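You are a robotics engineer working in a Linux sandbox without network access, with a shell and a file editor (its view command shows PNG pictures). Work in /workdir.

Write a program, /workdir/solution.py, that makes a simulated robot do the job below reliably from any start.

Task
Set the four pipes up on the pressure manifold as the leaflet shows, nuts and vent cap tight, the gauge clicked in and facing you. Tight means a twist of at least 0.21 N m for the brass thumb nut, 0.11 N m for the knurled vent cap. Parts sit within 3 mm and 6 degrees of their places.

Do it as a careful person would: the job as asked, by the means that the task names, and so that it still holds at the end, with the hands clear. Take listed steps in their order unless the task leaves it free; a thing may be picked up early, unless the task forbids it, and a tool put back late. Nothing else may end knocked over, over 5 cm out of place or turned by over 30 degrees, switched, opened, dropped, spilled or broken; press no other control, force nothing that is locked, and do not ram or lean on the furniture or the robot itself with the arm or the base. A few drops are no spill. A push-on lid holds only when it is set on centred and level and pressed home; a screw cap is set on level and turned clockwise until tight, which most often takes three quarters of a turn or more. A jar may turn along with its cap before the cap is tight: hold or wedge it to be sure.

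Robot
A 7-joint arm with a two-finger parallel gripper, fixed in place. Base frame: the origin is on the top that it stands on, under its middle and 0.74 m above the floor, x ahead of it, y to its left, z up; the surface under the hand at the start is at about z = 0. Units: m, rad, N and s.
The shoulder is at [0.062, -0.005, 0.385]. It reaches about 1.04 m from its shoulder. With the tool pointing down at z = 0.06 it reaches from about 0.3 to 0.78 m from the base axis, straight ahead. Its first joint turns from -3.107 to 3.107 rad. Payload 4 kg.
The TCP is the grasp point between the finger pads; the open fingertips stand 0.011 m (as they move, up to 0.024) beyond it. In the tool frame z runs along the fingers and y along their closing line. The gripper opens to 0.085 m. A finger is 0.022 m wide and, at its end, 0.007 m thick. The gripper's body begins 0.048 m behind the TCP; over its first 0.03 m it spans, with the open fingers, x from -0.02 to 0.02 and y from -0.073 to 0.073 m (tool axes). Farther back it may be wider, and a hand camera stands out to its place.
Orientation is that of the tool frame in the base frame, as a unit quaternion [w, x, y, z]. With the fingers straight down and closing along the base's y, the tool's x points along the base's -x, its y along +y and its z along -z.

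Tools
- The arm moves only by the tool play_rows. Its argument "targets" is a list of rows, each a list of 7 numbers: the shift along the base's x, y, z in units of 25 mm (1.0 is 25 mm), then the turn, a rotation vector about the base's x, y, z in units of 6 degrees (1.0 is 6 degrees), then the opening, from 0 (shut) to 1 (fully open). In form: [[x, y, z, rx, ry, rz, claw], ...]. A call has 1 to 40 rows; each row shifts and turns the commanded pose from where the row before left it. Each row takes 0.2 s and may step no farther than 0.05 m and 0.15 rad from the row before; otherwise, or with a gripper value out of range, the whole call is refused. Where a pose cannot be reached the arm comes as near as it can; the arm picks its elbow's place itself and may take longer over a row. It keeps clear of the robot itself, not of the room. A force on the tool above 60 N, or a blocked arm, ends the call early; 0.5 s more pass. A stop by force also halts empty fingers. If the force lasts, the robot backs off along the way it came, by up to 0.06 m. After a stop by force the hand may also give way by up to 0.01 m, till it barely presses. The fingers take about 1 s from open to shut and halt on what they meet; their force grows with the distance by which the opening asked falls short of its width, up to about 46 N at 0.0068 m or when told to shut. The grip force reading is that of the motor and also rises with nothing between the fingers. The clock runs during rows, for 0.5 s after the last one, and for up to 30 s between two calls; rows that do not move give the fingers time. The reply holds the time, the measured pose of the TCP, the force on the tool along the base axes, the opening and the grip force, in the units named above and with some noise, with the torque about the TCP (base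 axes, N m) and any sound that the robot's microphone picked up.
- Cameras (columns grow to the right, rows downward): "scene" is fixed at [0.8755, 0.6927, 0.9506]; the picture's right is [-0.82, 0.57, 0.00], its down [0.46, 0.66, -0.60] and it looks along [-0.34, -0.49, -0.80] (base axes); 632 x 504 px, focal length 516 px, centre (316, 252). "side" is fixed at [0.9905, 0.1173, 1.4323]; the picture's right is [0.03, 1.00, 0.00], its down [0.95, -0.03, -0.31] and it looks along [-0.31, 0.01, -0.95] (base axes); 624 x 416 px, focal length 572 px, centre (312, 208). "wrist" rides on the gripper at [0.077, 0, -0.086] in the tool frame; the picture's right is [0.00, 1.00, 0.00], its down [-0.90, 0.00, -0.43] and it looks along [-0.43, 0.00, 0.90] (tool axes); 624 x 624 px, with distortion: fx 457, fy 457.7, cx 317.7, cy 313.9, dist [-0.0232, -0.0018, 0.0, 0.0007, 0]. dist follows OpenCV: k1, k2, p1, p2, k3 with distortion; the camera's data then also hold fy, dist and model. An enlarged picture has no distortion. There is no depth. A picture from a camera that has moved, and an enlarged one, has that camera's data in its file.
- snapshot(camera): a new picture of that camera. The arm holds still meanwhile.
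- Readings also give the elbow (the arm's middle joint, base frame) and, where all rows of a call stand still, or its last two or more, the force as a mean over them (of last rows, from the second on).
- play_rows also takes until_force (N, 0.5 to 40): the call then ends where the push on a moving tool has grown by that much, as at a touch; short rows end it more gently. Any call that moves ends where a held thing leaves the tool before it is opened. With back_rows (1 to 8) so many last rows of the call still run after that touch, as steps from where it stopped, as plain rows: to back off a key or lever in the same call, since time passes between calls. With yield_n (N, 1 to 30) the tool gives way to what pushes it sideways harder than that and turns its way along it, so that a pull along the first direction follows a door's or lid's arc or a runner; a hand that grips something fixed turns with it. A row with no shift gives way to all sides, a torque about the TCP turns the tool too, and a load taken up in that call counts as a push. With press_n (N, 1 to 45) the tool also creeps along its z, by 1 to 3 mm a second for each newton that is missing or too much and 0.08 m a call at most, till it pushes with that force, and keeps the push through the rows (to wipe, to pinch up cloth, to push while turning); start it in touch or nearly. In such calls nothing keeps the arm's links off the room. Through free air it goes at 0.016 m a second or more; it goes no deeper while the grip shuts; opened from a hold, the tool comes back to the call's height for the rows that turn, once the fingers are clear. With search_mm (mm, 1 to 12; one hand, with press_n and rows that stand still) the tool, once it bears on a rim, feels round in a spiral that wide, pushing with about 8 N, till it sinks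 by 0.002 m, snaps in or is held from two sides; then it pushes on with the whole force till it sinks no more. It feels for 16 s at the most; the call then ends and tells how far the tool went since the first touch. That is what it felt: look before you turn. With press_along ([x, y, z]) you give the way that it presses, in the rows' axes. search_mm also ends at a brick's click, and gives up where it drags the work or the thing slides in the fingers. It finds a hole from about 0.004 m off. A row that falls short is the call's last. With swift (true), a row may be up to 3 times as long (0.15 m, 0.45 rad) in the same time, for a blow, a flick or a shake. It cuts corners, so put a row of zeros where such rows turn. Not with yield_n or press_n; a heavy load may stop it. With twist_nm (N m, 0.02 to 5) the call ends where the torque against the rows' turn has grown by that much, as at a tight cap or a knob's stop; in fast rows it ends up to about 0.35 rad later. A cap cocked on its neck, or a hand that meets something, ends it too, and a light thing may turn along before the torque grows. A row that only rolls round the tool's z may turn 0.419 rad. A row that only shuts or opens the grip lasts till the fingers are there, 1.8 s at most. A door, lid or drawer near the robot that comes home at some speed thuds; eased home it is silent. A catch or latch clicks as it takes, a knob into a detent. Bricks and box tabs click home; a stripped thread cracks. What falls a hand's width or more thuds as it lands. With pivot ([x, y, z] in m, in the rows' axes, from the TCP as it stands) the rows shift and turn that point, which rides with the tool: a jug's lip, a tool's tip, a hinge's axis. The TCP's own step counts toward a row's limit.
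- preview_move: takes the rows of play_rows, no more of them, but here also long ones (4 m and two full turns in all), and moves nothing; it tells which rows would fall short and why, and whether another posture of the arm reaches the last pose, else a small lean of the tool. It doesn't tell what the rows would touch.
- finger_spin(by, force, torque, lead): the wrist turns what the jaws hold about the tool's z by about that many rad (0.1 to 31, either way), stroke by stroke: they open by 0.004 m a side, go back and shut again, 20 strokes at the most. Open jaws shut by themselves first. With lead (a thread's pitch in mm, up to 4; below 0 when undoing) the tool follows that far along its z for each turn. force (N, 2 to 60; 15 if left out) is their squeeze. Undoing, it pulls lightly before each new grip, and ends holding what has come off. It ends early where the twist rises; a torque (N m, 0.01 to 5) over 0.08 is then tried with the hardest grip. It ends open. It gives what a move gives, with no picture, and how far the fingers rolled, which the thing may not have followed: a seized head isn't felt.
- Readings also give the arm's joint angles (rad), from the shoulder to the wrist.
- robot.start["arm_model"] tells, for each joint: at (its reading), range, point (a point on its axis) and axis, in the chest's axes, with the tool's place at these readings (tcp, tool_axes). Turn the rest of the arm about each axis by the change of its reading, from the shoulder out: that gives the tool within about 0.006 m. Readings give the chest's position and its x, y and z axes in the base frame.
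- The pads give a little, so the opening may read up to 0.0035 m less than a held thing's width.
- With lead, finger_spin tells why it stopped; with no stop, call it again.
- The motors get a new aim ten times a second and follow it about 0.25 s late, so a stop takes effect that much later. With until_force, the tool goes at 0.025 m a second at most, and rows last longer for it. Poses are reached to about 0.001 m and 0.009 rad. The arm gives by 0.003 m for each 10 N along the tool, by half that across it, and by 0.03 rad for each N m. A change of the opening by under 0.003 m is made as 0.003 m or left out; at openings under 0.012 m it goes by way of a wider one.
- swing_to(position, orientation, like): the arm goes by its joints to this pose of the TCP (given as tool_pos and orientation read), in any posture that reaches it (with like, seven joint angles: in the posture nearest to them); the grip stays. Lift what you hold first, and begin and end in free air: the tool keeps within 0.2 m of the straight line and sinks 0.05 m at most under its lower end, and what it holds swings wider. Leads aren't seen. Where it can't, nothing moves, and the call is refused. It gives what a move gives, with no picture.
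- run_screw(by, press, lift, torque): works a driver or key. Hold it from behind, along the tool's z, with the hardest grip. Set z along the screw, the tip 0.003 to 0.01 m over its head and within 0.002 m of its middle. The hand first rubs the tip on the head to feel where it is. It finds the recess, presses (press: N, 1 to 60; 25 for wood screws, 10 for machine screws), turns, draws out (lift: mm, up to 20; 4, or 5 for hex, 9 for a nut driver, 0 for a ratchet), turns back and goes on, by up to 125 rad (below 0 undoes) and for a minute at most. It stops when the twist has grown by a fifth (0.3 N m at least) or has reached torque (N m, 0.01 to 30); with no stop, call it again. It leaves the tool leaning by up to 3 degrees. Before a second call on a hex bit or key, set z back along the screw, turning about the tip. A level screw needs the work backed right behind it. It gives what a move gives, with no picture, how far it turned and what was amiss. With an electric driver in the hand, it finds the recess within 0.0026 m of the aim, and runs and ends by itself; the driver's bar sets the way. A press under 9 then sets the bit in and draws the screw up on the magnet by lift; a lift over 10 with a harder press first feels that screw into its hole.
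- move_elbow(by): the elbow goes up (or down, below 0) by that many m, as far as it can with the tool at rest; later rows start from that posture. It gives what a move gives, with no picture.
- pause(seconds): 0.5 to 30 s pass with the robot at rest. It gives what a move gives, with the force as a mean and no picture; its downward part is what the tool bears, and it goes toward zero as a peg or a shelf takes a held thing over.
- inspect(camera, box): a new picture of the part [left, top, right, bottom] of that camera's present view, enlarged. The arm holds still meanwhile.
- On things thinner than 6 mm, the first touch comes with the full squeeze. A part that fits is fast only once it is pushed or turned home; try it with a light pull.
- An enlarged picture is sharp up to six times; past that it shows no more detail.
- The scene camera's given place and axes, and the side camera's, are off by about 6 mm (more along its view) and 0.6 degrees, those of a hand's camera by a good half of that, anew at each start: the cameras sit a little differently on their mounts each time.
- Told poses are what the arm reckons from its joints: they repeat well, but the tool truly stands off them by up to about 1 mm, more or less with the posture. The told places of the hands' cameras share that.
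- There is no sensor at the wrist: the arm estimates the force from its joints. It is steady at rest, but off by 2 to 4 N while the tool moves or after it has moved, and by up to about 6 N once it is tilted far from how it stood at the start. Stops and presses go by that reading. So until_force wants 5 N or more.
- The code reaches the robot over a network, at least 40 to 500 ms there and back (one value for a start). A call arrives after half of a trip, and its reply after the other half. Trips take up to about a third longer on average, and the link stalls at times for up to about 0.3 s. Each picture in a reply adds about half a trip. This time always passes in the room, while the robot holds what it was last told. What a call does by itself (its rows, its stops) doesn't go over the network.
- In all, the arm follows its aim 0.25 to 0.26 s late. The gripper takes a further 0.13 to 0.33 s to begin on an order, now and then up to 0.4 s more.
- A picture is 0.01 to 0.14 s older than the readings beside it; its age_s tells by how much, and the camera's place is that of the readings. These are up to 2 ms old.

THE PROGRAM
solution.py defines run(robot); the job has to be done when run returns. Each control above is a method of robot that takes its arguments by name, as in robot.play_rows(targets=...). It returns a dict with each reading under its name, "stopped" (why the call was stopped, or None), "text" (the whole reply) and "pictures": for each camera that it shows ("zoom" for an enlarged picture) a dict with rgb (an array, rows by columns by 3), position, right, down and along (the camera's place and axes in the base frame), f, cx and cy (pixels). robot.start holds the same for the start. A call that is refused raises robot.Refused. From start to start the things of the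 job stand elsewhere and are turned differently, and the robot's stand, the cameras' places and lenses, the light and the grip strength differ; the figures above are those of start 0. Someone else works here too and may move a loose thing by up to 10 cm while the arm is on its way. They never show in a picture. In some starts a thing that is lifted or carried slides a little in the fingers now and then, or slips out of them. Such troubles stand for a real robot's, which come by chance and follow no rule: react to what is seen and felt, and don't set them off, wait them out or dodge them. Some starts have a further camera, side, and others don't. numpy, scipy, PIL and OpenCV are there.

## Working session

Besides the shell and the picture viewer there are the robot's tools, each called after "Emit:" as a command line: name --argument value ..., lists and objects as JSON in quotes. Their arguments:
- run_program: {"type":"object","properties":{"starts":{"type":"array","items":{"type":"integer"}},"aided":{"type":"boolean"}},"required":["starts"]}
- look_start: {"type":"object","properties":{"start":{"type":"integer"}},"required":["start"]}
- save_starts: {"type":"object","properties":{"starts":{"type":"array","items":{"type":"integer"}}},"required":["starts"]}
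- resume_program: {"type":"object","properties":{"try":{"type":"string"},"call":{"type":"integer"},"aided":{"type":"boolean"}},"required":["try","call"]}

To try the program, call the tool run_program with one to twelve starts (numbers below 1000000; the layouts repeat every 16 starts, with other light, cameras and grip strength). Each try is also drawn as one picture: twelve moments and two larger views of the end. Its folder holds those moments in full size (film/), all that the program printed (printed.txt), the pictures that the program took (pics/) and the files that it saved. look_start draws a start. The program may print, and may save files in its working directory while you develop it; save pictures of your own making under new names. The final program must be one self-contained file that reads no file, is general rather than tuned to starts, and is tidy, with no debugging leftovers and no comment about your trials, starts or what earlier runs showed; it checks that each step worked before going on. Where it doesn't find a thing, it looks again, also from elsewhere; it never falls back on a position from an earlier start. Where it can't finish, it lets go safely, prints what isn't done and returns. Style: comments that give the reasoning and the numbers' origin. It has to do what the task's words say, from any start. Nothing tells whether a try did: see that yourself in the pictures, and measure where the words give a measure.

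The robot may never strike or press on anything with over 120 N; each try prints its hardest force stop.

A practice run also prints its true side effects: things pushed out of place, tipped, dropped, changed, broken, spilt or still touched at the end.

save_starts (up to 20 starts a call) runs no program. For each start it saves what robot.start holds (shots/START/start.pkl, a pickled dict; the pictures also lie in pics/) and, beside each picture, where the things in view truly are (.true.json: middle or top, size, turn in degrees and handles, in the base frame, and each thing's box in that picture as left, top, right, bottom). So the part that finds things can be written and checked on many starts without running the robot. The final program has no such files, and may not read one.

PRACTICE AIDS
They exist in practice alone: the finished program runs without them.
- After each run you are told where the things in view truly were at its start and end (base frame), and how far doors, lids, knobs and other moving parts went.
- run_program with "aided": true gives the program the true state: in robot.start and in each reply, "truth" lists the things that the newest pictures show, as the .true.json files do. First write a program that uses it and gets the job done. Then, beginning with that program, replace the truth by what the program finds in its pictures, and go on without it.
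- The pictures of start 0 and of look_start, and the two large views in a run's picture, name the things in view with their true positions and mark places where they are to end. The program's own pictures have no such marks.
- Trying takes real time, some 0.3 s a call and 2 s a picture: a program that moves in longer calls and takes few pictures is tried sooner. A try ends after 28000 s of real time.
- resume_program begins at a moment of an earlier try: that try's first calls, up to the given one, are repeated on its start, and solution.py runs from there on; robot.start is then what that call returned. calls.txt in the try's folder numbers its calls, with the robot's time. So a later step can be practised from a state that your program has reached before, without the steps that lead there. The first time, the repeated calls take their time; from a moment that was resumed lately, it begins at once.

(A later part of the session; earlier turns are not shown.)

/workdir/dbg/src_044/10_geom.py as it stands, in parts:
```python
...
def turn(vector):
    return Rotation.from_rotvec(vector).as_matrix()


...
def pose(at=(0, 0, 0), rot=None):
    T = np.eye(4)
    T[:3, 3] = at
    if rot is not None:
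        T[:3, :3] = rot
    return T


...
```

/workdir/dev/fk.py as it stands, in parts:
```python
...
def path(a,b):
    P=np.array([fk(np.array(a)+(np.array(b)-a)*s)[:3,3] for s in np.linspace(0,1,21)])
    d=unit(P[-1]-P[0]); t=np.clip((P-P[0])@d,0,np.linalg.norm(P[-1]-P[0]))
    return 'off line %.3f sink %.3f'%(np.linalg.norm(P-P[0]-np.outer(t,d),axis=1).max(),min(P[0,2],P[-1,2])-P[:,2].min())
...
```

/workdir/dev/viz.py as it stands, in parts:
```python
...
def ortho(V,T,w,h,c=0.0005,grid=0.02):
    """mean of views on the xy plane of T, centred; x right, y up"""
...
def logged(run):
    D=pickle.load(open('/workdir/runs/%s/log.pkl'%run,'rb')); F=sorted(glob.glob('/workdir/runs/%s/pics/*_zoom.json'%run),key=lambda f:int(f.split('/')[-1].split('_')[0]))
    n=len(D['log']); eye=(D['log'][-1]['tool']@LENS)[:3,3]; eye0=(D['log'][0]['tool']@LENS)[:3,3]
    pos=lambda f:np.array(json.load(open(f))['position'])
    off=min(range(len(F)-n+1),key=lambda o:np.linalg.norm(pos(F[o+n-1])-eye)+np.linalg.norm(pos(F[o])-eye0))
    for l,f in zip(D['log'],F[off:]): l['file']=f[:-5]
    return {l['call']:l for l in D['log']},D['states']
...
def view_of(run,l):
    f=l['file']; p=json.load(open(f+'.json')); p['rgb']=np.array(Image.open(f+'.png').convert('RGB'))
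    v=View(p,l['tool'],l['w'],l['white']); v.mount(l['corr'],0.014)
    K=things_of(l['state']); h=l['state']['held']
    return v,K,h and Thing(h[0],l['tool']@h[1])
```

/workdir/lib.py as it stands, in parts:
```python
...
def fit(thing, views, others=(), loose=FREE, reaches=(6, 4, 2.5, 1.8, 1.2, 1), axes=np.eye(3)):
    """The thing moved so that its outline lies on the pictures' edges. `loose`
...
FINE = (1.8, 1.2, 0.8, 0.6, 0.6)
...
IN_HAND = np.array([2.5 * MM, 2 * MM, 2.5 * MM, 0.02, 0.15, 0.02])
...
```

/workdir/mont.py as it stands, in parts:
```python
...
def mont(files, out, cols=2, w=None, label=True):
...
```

View /workdir/dbg/a.png

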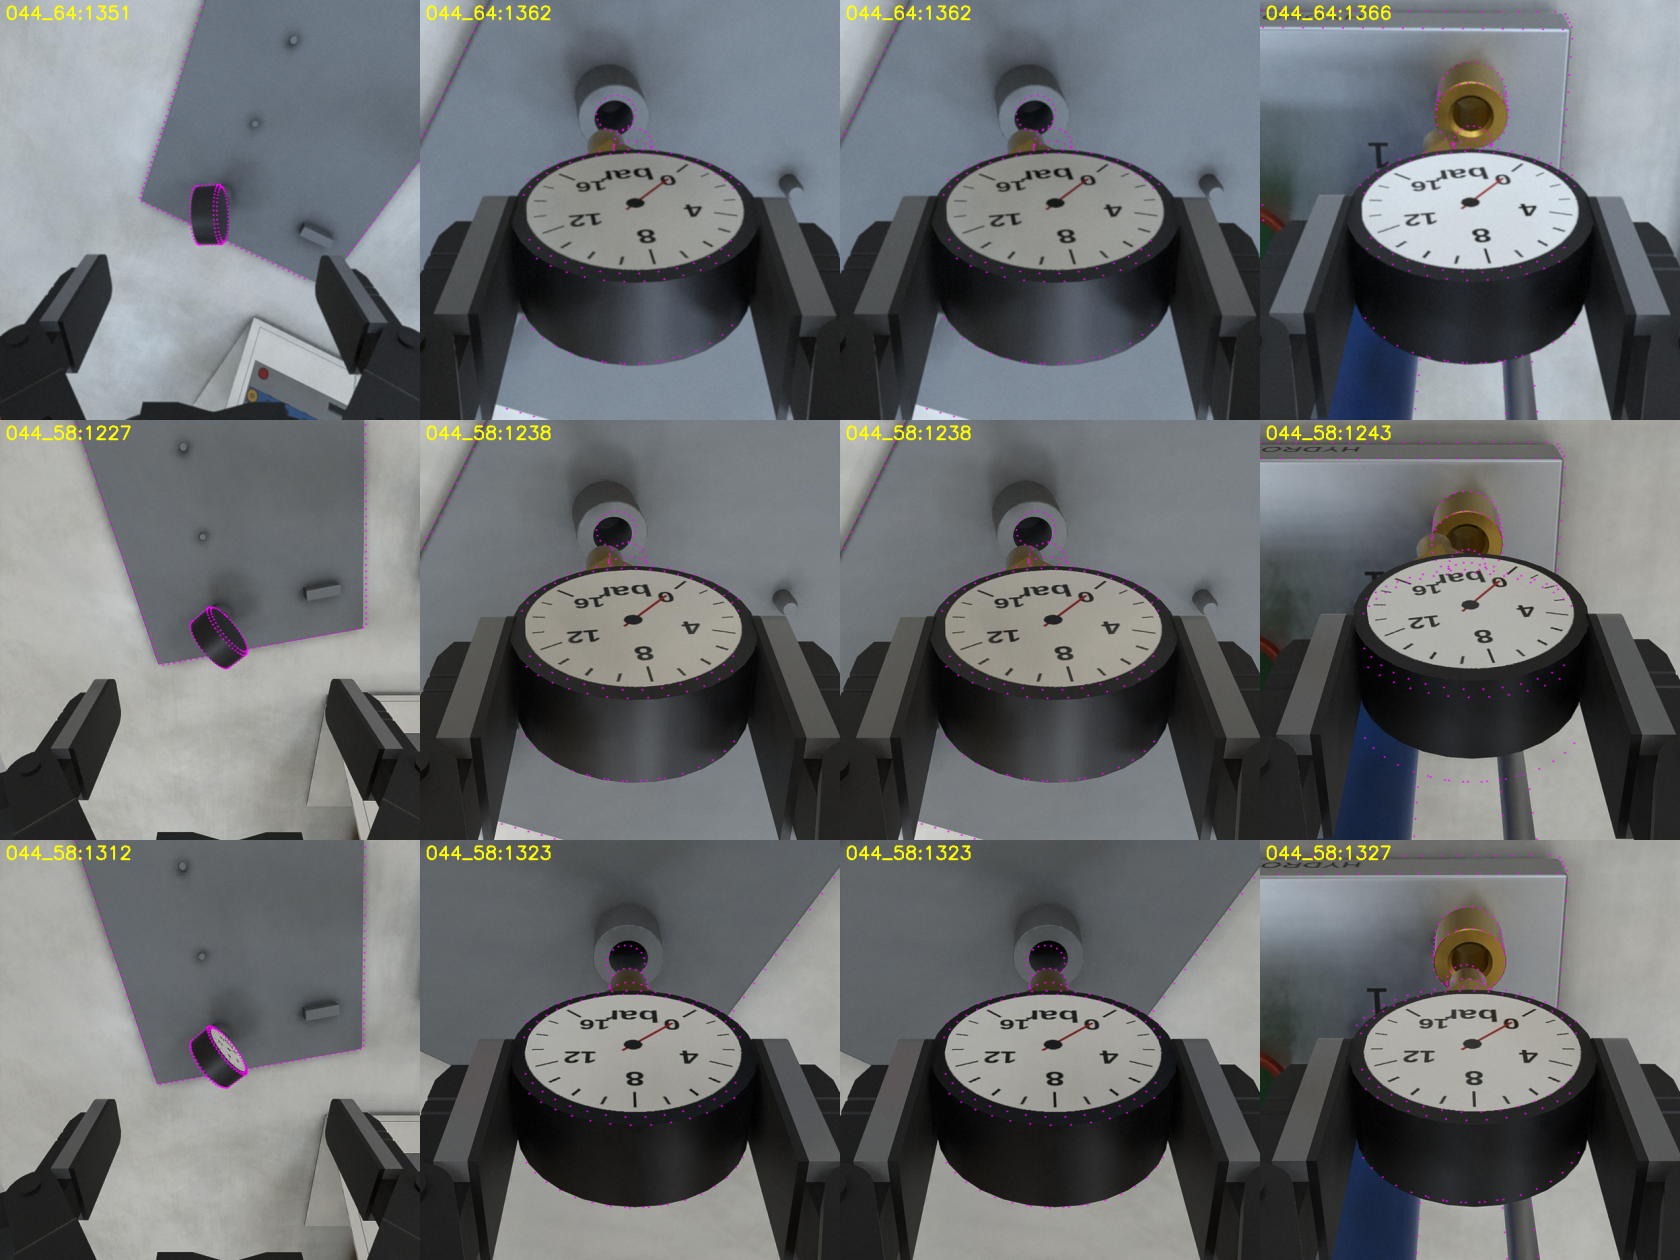

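```bash
cd /workdir; cat src/20_arm.py; cat dev/inhand.py
```

```text
# ---------------------------------------------------------------------------
# The arm and the hand
# ---------------------------------------------------------------------------

# Link lengths from robot.start["arm_model"]; WRIST runs from joint 6 to the TCP.
SHOULDER = np.array([0.06, 0.0, 0.385])
UPPER_ARM, FOREARM, WRIST = 0.4208, 0.3143, 0.3095
FULL_OPEN = 0.085
# The wrist camera in the tool frame: its columns are right, down and along.
LENS = pose((0.077, 0, -0.086), np.array([[0, 1, 0], [-0.9025, 0, -0.4308], [-0.4308, 0, 0.9025]]).T)
DOWN = np.diag([1.0, -1.0, -1.0])


def tip(width):
    """How far the fingertips stand beyond the TCP. They swing on a 57 mm link,
    from 11 mm when open to 24 mm when shut."""
    return -0.0327 + np.sqrt(0.05715 ** 2 - (width / 2 - 0.0049) ** 2)


def hand_solids(width):
    """Fingers and palm in the tool frame, as the cameras show them."""
    w, t = width / MM / 2, tip(width) / MM
    solids = [Block((-20, -38, -49), (20, 38, -102))]
    for s in (-1, 1):
        solids += [Block((-11, s * w, t), (11, s * (w + 7), t - 38)),
                   Block((-9, s * (w + 7), t - 7), (9, s * (w + 13), t - 45)),
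                   Block((-14, s * w, t - 45), (14, s * (w + 32), -75)),
                   Block((-20, s * 30, -66), (20, s * (66 + w / 5), -95))]
    return solids


def skin(block, step):
    """Points on the faces of a block, about step apart."""
    spans = [np.linspace(lo, hi, int(np.ceil((hi - lo) / step)) + 1) for lo, hi in zip(block.low, block.high)]
    points = np.stack(np.meshgrid(*spans), -1).reshape(-1, 3)
    return points[(np.isclose(points, block.low) | np.isclose(points, block.high)).any(axis=1)]


def sleeve(radius, start, end, step):
    a, z = np.meshgrid(np.arange(0, 2 * np.pi, step / radius), np.arange(start, end, -step))
    return np.c_[radius * np.cos(a.ravel()), radius * np.sin(a.ravel()), z.ravel()]


# What rides behind the palm: the gripper's round body, its plug, the camera
# with its strut, the vision module and the wrist itself.
HAND_BACK = np.vstack([sleeve(0.038, -0.102, -0.14, 0.012), sleeve(0.048, -0.14, -0.35, 0.025),
                       skin(Block((-55, -20, -84), (-32, 20, -121)), 0.011),
                       skin(Block((62, -14, -83), (98, 14, -117)), 0.01),
                       skin(Block((30, -6, -96), (62, 6, -117)), 0.012),
                       skin(Block((40, -46, -138), (76, 46, -168)), 0.02)])


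@functools.lru_cache(None)
def hand_points(width):
    solids = hand_solids(width)
    return np.vstack([HAND_BACK] + [skin(b, 0.0045 if b.high[2] > -0.01 else 0.008) for b in solids])


def posture(tools):
    """The arm at each of the tool poses, with its elbow up: the places of wrist
    and elbow, and a cost that grows as the joints near their stops."""
    rot = tools[:, :3, :3]
    wrist = tools[:, :3, 3] - WRIST * rot[:, :, 2]
    way = wrist - SHOULDER
    span, flat = np.linalg.norm(way, axis=1), np.hypot(way[:, 0], way[:, 1])
    out = np.c_[way[:, :2] / flat[:, None], 0 * flat]
    cosine = (FOREARM ** 2 + span ** 2 - UPPER_ARM ** 2) / (2 * FOREARM * span)
    slope = (np.arctan2(way[:, 2], flat) - np.arccos(np.clip(cosine, -1, 1)))[:, None]
    along = np.cos(slope) * out + np.sin(slope) * UP
    over = np.cos(slope) * UP - np.sin(slope) * out
    elbow = wrist - FOREARM * along
    rel = np.stack([over, np.cross(along, over), along], 1) @ rot
    bend = np.arccos(np.clip(rel[:, 2, 2], -1, 1))
    roll = np.arctan2(rel[:, 1, 0] - rel[:, 0, 1], rel[:, 0, 0] + rel[:, 1, 1])
    # Joint 4 allows spans of 0.243 to 0.735 m, joint 6 2.04 rad and joint 7 3.05 rad.
    # An upper arm that stands upright may tip over backward, where joint 1 runs out.
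    forward = ((elbow - SHOULDER) * out).sum(axis=1)
    limits = np.array([ramp(span, 0.3, 0.27), ramp(span, 0.69, 0.725), ramp(forward, 0.1, 0.06),
                       ramp(bend, 1.6, 1.85), ramp(np.abs(roll), 2.3, 2.7)])
    # A wrist that is straight, or bent outward, may come out of it wound up by half a turn.
    straight = ramp(-rel[:, 0, 2], 0.4, 0.1)
    return wrist, elbow, np.where(limits.max(axis=0) < 1, 0.3 * (limits.sum(axis=0) + straight) + 0.03 * roll ** 2, np.inf)


def to_polar(T):
    """A tool pose as radius, azimuth, height, lean (two numbers) and roll, the
    last three taken from the arm's own plane. Blending these never winds the
    wrist past its stop. Roll 0 has the camera on the far side."""
    way = T[:3, 3] - SHOULDER
    rot = turn(-UP * heading(way)) @ T[:3, :3]
    lean = turn_onto(-UP, rot[:, 2])
    return np.r_[np.hypot(way[0], way[1]), heading(way), T[2, 3], turn_of(lean)[:2], heading(lean.T @ rot[:, 0])]


def from_polar(polar):
    radius, azimuth, z, lean_x, lean_y, roll = polar
    swing = turn(UP * azimuth)
    return pose(SHOULDER * (1, 1, 0) + swing @ (radius, 0, z),
                swing @ turn((lean_x, lean_y, 0)) @ turn(UP * roll) @ DOWN)


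def blend(a, b, step, turn_step=0.12):
    """The poses of a straight move from a to b, one for each row."""
    shift, spin = b[:3, 3] - a[:3, 3], turn_of(b[:3, :3] @ a[:3, :3].T)
    n = int(max(1, np.ceil(np.linalg.norm(shift) / step), np.ceil(np.linalg.norm(spin) / turn_step)))
    return [pose(a[:3, 3] + shift * k / n, turn(spin * k / n) @ a[:3, :3]) for k in range(1, n + 1)]


class Arm:
    """Rows count from the commanded pose, so that pose is kept here as `aim`,
    beside the measured one, `tool`."""

    def __init__(self, robot):
        self.robot = robot
        self.model = robot.start["arm_model"]
        self.read(robot.start)
        self.aim = self.tool
        self.opening = self.width
        self.heard = ""

    def read(self, reply):
        w, x, y, z = reply["orientation"]
        self.tool = pose(reply["tool_pos"], Rotation.from_quat([x, y, z, w]).as_matrix())
        self.width = reply["grip_width"]
        self.force = np.array(reply["force"])
        self.torque = np.array(reply["wrist_torque"])
        self.joints = reply["joint angles"]

    def call(self, name, **arguments):
        try:
            reply = getattr(self.robot, name)(**arguments)
        except self.robot.Refused as refusal:
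            raise Trouble(f"{name} was refused ({refusal})")
        if "tool_pos" in reply:
            self.read(reply)
        self.heard += str(reply.get("heard") or "")
        return reply

    def rows(self, poses, openings=None):
        rows = []
        for a, b, opening in zip([self.aim] + poses, poses, openings or [self.opening] * len(poses)):
            spin = turn_of(b[:3, :3] @ a[:3, :3].T) / np.radians(6)
            rows.append([float(v) for v in (*(b - a)[:3, 3] / 0.025, *spin, min(opening / FULL_OPEN, 1))])
        return rows

    def follow(self, poses, openings=None, **options):
        """Plays one row for each pose. Returns why it stopped early, or None."""
        for k in range(0, len(poses), 40):
            some = openings and openings[k:k + 40]
            self.reply = self.call("play_rows", targets=self.rows(poses[k:k + 40], some), **options)
            self.aim, self.opening = poses[k:k + 40][-1], some[-1] if some else self.opening
            if self.reply["stopped"]:
                self.aim = self.tool
                return self.reply["stopped"]
        return None

    def reaches(self, poses):
        """Asks the robot whether it can follow the poses."""
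        some = poses[::-1][::len(poses) // 30 + 1][::-1]
        try:
            return "fall short" not in self.call("preview_move", targets=self.rows(some))["text"]
        except Trouble:
            return False

    def polar(self):
        """The aim in polar form, with a roll of near half a turn on the side where joint 7 stands."""
        polar = to_polar(self.aim)
        if abs(polar[5]) > 2 and polar[5] * self.joints[6] < 0:
            polar[5] += 2 * np.pi * np.sign(self.joints[6])
        return polar

    def line(self, to, step=0.03, **options):
        return self.follow(blend(self.aim, to, step), **options)

    def settle(self, to, within=0.5 * MM):
        """Joint friction leaves the tool up to 2 mm off its aim. Taking out the
        whole error at once only overshoots, so 70 % goes in each round."""
        for _ in range(4):
            error, spin = (to - self.tool)[:3, 3], turn_of(to[:3, :3] @ self.tool[:3, :3].T)
            if np.abs(error).max() < within and np.linalg.norm(spin) < 12 * within:
                break
            aim = pose(self.aim[:3, 3] + 0.7 * error, turn(0.7 * spin) @ self.aim[:3, :3])
            self.line(aim, max(np.linalg.norm(error) / 3, 0.2 * MM))
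        self.aim = to

    def square_up(self):
        """Swinging about, the elbow drifts sideways. Kept up, it clears the
        table, and the arm's errors are much the same each time."""
        if abs(self.joints[2]) > 0.3:
            self.call("move_elbow", by=0.3)
        self.aim = self.tool

    def wound(self):
        """Whether the wrist is out of its usual bend, where joint 5 may run into its stop."""
        return self.joints[5] < 0.1 or abs(self.joints[4]) > 2

    def tool_at(self, joints):
        """The tool's pose at some joint angles."""
        T = pose(SHOULDER * UP)
        for point, axis, reading, angle in zip(self.model["point"], self.model["axis"], self.model["at"], joints):
            T = T @ pose(point, turn(unit(np.array(axis)) * (angle - reading))) @ pose(-np.array(point))
        return T @ pose(self.model["tcp"], np.array(self.model["tool_axes"]).T)

    def swing(self, joints):
        """Goes to some joint angles. A long swing may be refused, so no joint turns over 0.6 rad at a time."""
        steps = int(np.abs(np.subtract(joints, self.joints)).max() / 0.6) + 1
        for like in np.linspace(self.joints, joints, steps + 1)[1:]:
            to = self.tool_at(like)
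            x, y, z, w = Rotation.from_matrix(to[:3, :3]).as_quat().tolist()
            try:
                self.call("swing_to", position=to[:3, 3].tolist(), orientation=[w, x, y, z], like=like.tolist())
            except Trouble:
                self.line(to)
            self.aim = self.tool

    def grip(self, opening):
        self.follow([self.aim], [opening])
# inhand.py KIND RUN... : replays look_in_hand on the logged pictures
import sys,re; sys.path[:0]=['/workdir','/workdir/dev']
from viz import *
import lib
class A: pass
for run in sys.argv[2:]:
    L,S=logged(run)
    for line in open('/workdir/runs/%s/dev.txt'%run):
        m=re.match(r'\[(\d+) .*in hand (.*) w .*moved (\[.*?\]) (\[.*?\]) sup (\S+)',line)
        if not m or sys.argv[1] not in m[2] or int(m[1]) not in L: continue
        l=L[int(m[1])]; v,K,h=view_of(run,l)
        b=Hands.__new__(Hands); b.arm=A(); b.arm.tool=l['tool']; b.arm.width=l['w']; b.things=K; b.held=Thing(h.kind,np.array(l['state']['held'][1])); b.snap=lambda *a:v; b.grips=lambda t:True
        a=b.held.placed(b.held.at)
        try: b.look_in_hand()
        except Trouble as e: print(run,m[1],e); continue
        sight=np.degrees(np.arccos(abs(unit(h.centre()-v.eye)@h.at[:3,2])))
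        print(run,m[1],m[2],'sight %.0f old'%sight,m[3],m[4],m[5],'new',np.round((b.held.centre()-a.centre())*1e3,1).tolist(),np.round(np.degrees(turn_of(b.held.at[:3,:3]@a.at[:3,:3].T)),1).tolist(),'%.2f'%b.held.support,flush=True)
```

```bash
cd /workdir && cat src/47_grips.py src/48_plans.py
```

```text
# ---------------------------------------------------------------------------
# Choosing grips
# ---------------------------------------------------------------------------

# For each kind, in mm: its width between the pads; the stretch of its side that
# the pads bear on; and how far the fingertips may reach past that stretch's
# middle. Last comes the most that the hand may lean against the part's axis.
HOLDS = {"stopper": (36, (12, 25), (6, 2.5), 180), "nut": (29.6, (6, 15), (4.5, 2), 180),
         "cap": (27.4, (1, 17), (6, 2), 180), "gauge": (48, (-10, 8), (7, 2), 180), "yoke": (34, (0, 10), (4, 1.5), 15)}
HOLDS.update({pipe: (32, (54, 90), (12, 6), 90) for pipe in PIPES})
# A gasket is taken by its wall, since it squashes out of a grip from outside.
WALL = 5.7 * MM
# The gap left at each pad on the way in or out, and what a narrow one costs.
GAPS = {7 * MM: 0.0, 4 * MM: 0.15, 2.5 * MM: 0.4}


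def width_of(kind):
    return WALL if kind == "gasket" else HOLDS[kind][0] * MM


def wall_grips():
    """Only a corner of the pads dips into a gasket: the whole 22 mm would wedge in its bore and stay there."""
    grips, costs = [], []
    for lean, side, (depth, cost) in itertools.product(np.radians((-45, -30, 30, 45)), (-1, 1), ((4.5, 0), (2.2, 0.6))):
        rot = turn((0, lean, 0)) @ DOWN
        # The line along which the pad cuts the gasket's top is centred on the wall.
        corner = np.array([depth / np.tan(2 * lean), side * 15.5, 3 - depth]) * MM
        grips.append(pose(corner - rot @ (np.sign(lean) * 11 * MM, 0, tip(WALL)), rot))
        # With a lean over 0 the camera sees the gasket at a graze, and judges its place less well.
        costs.append(cost + 0.25 * (lean > 0))
    return np.array(grips), np.array(costs)


@functools.lru_cache(None)
def grips_of(kind):
    """The ways to hold a kind, as tool poses in its frame, and a cost for each."""
    if kind == "gasket":
        return wall_grips()
    width, (low, high), depths, most = HOLDS[kind]
    grips, costs = [], []
    for lean, aside, depth in itertools.product(range(-165, 181, 15), (0, -5, 5), depths):
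        rot = turn((0, np.radians(lean), 0)) @ DOWN
        # The grip is the better, the longer the line of contact that lies on the pad.
        line = np.outer(np.linspace(low - high, high - low, 40) / 2, rot[2]) + (aside, 0, -depth)
        contact = (high - low) * ((np.abs(line[:, 0]) < 10) & (line[:, 2] < -0.5)).mean()
        if abs(lean) <= most and contact > 5:
            grips.append(pose(MM * UP * (low + high) / 2 + rot @ (-aside * MM, 0, depth * MM - tip(width * MM)), rot))
            costs.append(0.6 * ramp(contact, min(0.9 * (high - low), 25), 4) + 0.02 * abs(aside))
    if kind == "gauge":
        # Its case is a drum with its back up, and any diameter clear of the stem will do.
        case = pose((0, 0, 0.048), turn((-np.pi / 2, 0, 0)))
        yaws = [(side + by, abs(by) / 200) for side in (-90, 90) for by in range(-45, 46, 15)]
        grips = [case @ flat_pose(0, 0, 0, np.radians(yaw)) @ grip for yaw, _ in yaws for grip in grips]
        costs = [cost + more for _, more in yaws for cost in costs]
    return np.array(grips), np.array(costs)


@functools.lru_cache(None)
def symmetries(kind):
    """The turns that leave a kind looking the same."""
    yaws = {"gauge": [0], "yoke": [0, 180]}.get(kind, range(0, 360, 10))
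    flips = [np.eye(4)]
    if kind in PIPES or kind == "gasket":
        flips.append(pose(2 * Thing(kind, np.eye(4)).middle, DOWN))
    return np.array([flat_pose(0, 0, 0, np.radians(yaw)) @ flip for yaw in yaws for flip in flips])


def way_in(tools):
    """The direction from which the fingers slide over a part: from above, along the pads."""
    closing = tools[..., :3, 1]
    return unit(UP - closing * closing[..., 2:])


# A way to have the hand on a thing: the thing's pose, the tool's, and the opening on the way in or out.
Way = collections.namedtuple("Way", "at tool opening")


class Access:
    """For each grip of a kind, the best way to have it on a thing at one pose, and its cost."""

    def __init__(self, kind, grips, at, terrain, gaps=GAPS, like=None):
        self.twins = at @ symmetries(kind)
        self.tools = self.twins[None] @ grips[:, None]
        rises, slants = self.tools[..., 2, 2], np.abs(self.tools[..., 2, 1])
        some = np.nonzero((rises < -0.4) & (slants < 0.52))
        tools = self.tools[some]
        # The arm has to reach it at the height of travel, too.
        strain = terrain.strain(tools) + 0.3 * posture(raised(tools, 0.13))[2]
        strain += 0.5 * np.arccos(np.clip(-rises[some], -1, 1)) ** 2 + 3 * slants[some] ** 2
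        if like:
            strain += np.minimum(10 * np.linalg.norm(tools[:, :3, :3] - like.tool[:3, :3], axis=(1, 2)), 2)
        some, tools, strain = tuple(index[strain < 9] for index in some), tools[strain < 9], strain[strain < 9]
        openings = {width_of(kind) + 2 * gap: gaps[gap] for gap in gaps}
        self.openings = list(openings)
        costs = np.full((*rises.shape, len(openings)), np.inf)
        before = shifted(tools, 0.03 * way_in(tools))
        for k, opening in enumerate(openings):
            costs[(*some, k)] = strain + openings[opening] + np.maximum(terrain.cramp(tools, opening), terrain.cramp(before, opening))
        self.best = costs.reshape(len(grips), -1).argmin(axis=1)
        self.costs = costs.min(axis=(1, 2))

    def way(self, grip):
        twin, opening = divmod(self.best[grip], len(self.openings))
        return Way(self.twins[twin], self.tools[grip, twin], self.openings[opening])
# ---------------------------------------------------------------------------
# Planning: from where a part lies to its place, putting it down on the way if need be
# ---------------------------------------------------------------------------

# The tilts (degrees) at which a part stays put when it is set down for a new grip.
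STATION_TILTS = {"stopper": (0, 61), "nut": (0, 90), "cap": (0, 90), "gauge": (90,)}
# What it costs to put a part down and take it anew.
REGRIP = 0.6
WIDE_GAP = {7 * MM: 0.0}


def clearings(thing, others, table, count=2):
    """Level, free places within easy reach, as x, y and height. `table` holds
    points known to lie on the table, so all between them does, too."""
    terrain = Terrain(others)
    xy = terrain.low + terrain.step * np.moveaxis(np.indices(terrain.heights.shape), 0, -1)
    on_table = np.zeros(terrain.heights.shape, np.uint8)
    cv2.fillConvexPoly(on_table, cv2.convexHull(np.int32((table - terrain.low)[:, ::-1] / terrain.step)), 1)

    def distance(free):
        return ndimage.distance_transform_edt(free) * terrain.step

    level = np.maximum(*(distance((np.abs(terrain.heights - floor) < 2 * MM) & (on_table > 0)) for floor in (0, TRAY_TOP)))
    merit = (3 * np.minimum(level, thing.radius + 0.035) + np.minimum(distance(terrain.heights < 0.035), 0.12)
             + 0.5 * np.minimum(distance(terrain.heights < 0.16), 0.2) - 0.1 * np.linalg.norm(xy - thing.centre()[:2], axis=2)
             - np.maximum(np.abs(np.linalg.norm(xy - SHOULDER[:2], axis=2) - 0.5), 0.06))
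    merit[level < thing.radius + 0.008] = -np.inf
    found = []
    while len(found) < count and np.isfinite(merit.max()):
        best = np.unravel_index(merit.argmax(), merit.shape)
        found.append((*xy[best], TRAY_TOP * (terrain.heights[best] > 4 * MM)))
        merit[np.linalg.norm(xy - xy[best], axis=2) < 0.15] = -np.inf
    return found


def stations(thing, grips, others, table, drop=0.0):
    """Poses in which the thing may be set down, or let fall by `drop`, each as an Access."""
    found = []
    for x, y, floor in clearings(thing, others, table):
        terrain = Terrain(others, np.array([x, y]))
        for tilt in STATION_TILTS.get(thing.kind, (0,)):
            for yaw in range(0, 360, 30) if tilt or thing.kind in OBLONG else (0,):
                rot = turn(UP * np.radians(yaw)) @ turn((np.radians(tilt), 0, 0))
                found.append(Access(thing.kind, grips, resting(thing, rot, x, y, floor + drop).at, terrain, WIDE_GAP))
    if thing.kind == "gauge":
        # It stands upright only in the holder on the tray, with its hexagon on the rim.
        for tray in (other for other in others if other.kind == "yoke tray"):
            terrain = Terrain(others, (tray.at @ HOLDER)[:3, 3])
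            found += [Access("gauge", grips, tray.at @ HOLDER @ flat_pose(0, 0, 12 * MM, np.radians(yaw)), terrain, WIDE_GAP)
                      for yaw in range(0, 360, 30)]
    return found


def plan(thing, goal, others, table):
    """The first move on the cheapest way to the goal, or without one to any station: the Way to
    take the thing, the Way to leave it, and whether that is at the goal. None if there is no way."""
    grips, grip_costs = grips_of(thing.kind)
    taking = Access(thing.kind, grips, thing.at, Terrain(others, thing.centre()))
    first = taking.costs + grip_costs
    # For each grip: what the rest of the way costs once the thing is held in it, and where it goes next.
    to_go, ends, end = np.full(len(grips), np.inf), np.full(len(grips), None), None
    if goal is not None:
        ends[:] = end = Access(thing.kind, grips, goal, Terrain(others, goal[:3, 3]))
        # A part goes into its place best with the hand in line with it.
        to_go = end.costs + 1.5 * np.arccos(np.clip(-grips[:, 2, 2], -1, 1)) ** 2
    if (first + to_go).min() >= first.min() + (to_go + grip_costs).min() + REGRIP:
        for stop in stations(thing, grips, others, table) * 3:
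            via = stop.costs + (REGRIP + (stop.costs + grip_costs + to_go).min() if end else 0)
            ends[via < to_go] = stop
            to_go = np.minimum(via, to_go)
    grip = (first + to_go).argmin()
    return (taking.way(grip), ends[grip].way(grip), ends[grip] is end) if np.isfinite(first + to_go)[grip] else None
```

```bash
cd /workdir; cat src/10_geom.py | sed -n '/^class /,$p'; cat > dev/dial.py <<'E'
import sys; sys.path[:0]=['/workdir','/workdir/dev']
from viz import *
ims=[]
for run,c in (('044_start58',1327),('044_start52',1366),('044_start55',1464)):
    L=logged(run)[0]; v,K,h=view_of(run,L[c]); h=fit(h,[v],(),IN_HAND,FINE,v.tool[:3,:3])
    T=h.at@pose((0,-0.0101,0.048),turn((np.pi/2,0,0)))
    ims.append(ortho([v],T,0.05,0.05,0.0001,0.005))
mont(ims,'/workdir/dbg/a.png',3,500)
E
python dev/dial.py
```

```text
class Lathe:
    """A turned solid. Its outline is a list of (radius, height) in mm that
    starts at the bottom and runs outward, up and back in."""

    def __init__(self, outline, colour=None, at=None):
        self.outline = np.array(outline, float) * MM
        self.colour = colour
        self.at = np.eye(4) if at is None else at
        self.back = inverse(self.at)
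        self.reach = np.linalg.norm(self.outline, axis=1).max()
        sides = unit(np.diff(self.outline, axis=0))
        sharp = (sides * np.roll(sides, 1, axis=0)).sum(axis=1) < 0.8
        rims = self.outline[:-1][sharp] if len(sides) > 1 else self.outline
        r, z, a = np.array([(r, z, a) for r, z in rims if r > 0
                            for a in np.linspace(0, 2 * np.pi, int(12 + 1400 * r), endpoint=False)]).T
        self.rim_points = np.c_[r * np.cos(a), r * np.sin(a), z]
        self.rim_ways = np.c_[-np.sin(a), np.cos(a), 0 * a]
        walls = []
        for p, q in zip(self.outline, self.outline[1:]):
            if q[1] - p[1] > 2 * MM:
                n = int(np.clip((q[1] - p[1]) / (3 * MM), 1, 16))
                walls += [(*(p + (q - p) * (i + 0.5) / n), (q[0] - p[0]) / (q[1] - p[1])) for i in range(n)]
        self.walls = np.array(walls).reshape(-1, 3)

    def corners(self):
        return apply(self.at, self.rim_points)

    def edges(self, eye):
        """Points that may lie on an edge as seen from eye, and their tangents."""
        eye = apply(self.back, eye)
        r, z, slope = np.repeat(self.walls, 2, axis=0).T
        # A wall's limb is where its normal stands square to the line of sight.
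        cosine = (r + slope * (eye[2] - z)) / (np.hypot(eye[0], eye[1]) + 1e-9)
        a = heading(eye) + np.arccos(np.clip(cosine, -1, 1)) * np.resize([1, -1], len(r))
        points = np.r_[self.rim_points, np.c_[r * np.cos(a), r * np.sin(a), z]]
        ways = np.r_[self.rim_ways, np.c_[slope * np.cos(a), slope * np.sin(a), 1 + 0 * a]]
        return apply(self.at, points), ways @ self.at[:3, :3].T

    def hit(self, eye, rays):
        """How far each unit ray runs from eye before it meets the solid."""
        eye, rays = apply(self.back, eye), rays @ self.at[:3, :3]
        depth = np.full(len(rays), np.inf)
        near = eye @ eye - (rays @ eye) ** 2 < self.reach ** 2
        if not near.any():
            return depth
        dx, dy, dz = rays[near].T[:, :, None]
        (r0, z0), (r1, z1) = self.outline[:-1].T, self.outline[1:].T
        level = np.abs(z1 - z0) < 1e-9
        with np.errstate(all="ignore"):
            t = (z0[level] - eye[2]) / dz
            r = np.hypot(eye[0] + t * dx, eye[1] + t * dy)
            found = [np.where((t > 0) & ((r - r0[level]) * (r - r1[level]) <= 0), t, np.inf)]
            r0, z0, r1, z1 = r0[~level], z0[~level], r1[~level], z1[~level]
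            slope = (r1 - r0) / (z1 - z0)
            at_eye = r0 + slope * (eye[2] - z0)
            a = dx ** 2 + dy ** 2 - (slope * dz) ** 2
            b = eye[0] * dx + eye[1] * dy - at_eye * slope * dz
            root = np.sqrt(b ** 2 - a * (eye[0] ** 2 + eye[1] ** 2 - at_eye ** 2))
            for t in ((-b - root) / a, (-b + root) / a):
                z = eye[2] + t * dz
                found.append(np.where((t > 0) & ((z - z0) * (z - z1) <= 0), t, np.inf))
        depth[near] = np.hstack(found).min(axis=1)
        return depth


class Block:
    """A box between two corners, given in mm."""

    def __init__(self, low, high, colour=None, at=None):
        self.low, self.high = np.minimum(low, high) * MM, np.maximum(low, high) * MM
        self.colour = colour
        self.at = np.eye(4) if at is None else at
        self.back = inverse(self.at)

    def corners(self):
        return apply(self.at, np.stack(np.meshgrid(*zip(self.low, self.high)), -1).reshape(-1, 3))

    def edges(self, eye):
        """Points along the twelve edges, and the edges' directions."""
        points, ways = [], []
        for k in range(3):
            n = int(np.ceil((self.high[k] - self.low[k]) / (6 * MM)))
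            spans = list(zip(self.low, self.high))
            spans[k] = self.low[k] + (self.high[k] - self.low[k]) * (np.arange(n) + 0.5) / n
            points.append(np.stack(np.meshgrid(*spans), -1).reshape(-1, 3))
            ways.append(np.tile(np.eye(3)[k], (4 * n, 1)))
        return apply(self.at, np.vstack(points)), np.vstack(ways) @ self.at[:3, :3].T

    def hit(self, eye, rays):
        eye, rays = apply(self.back, eye), rays @ self.at[:3, :3] + 1e-12
        a, b = (self.low - eye) / rays, (self.high - eye) / rays
        enter, leave = np.minimum(a, b).max(axis=1), np.maximum(a, b).min(axis=1)
        return np.where((enter < leave) & (enter > 0), enter, np.inf)
```

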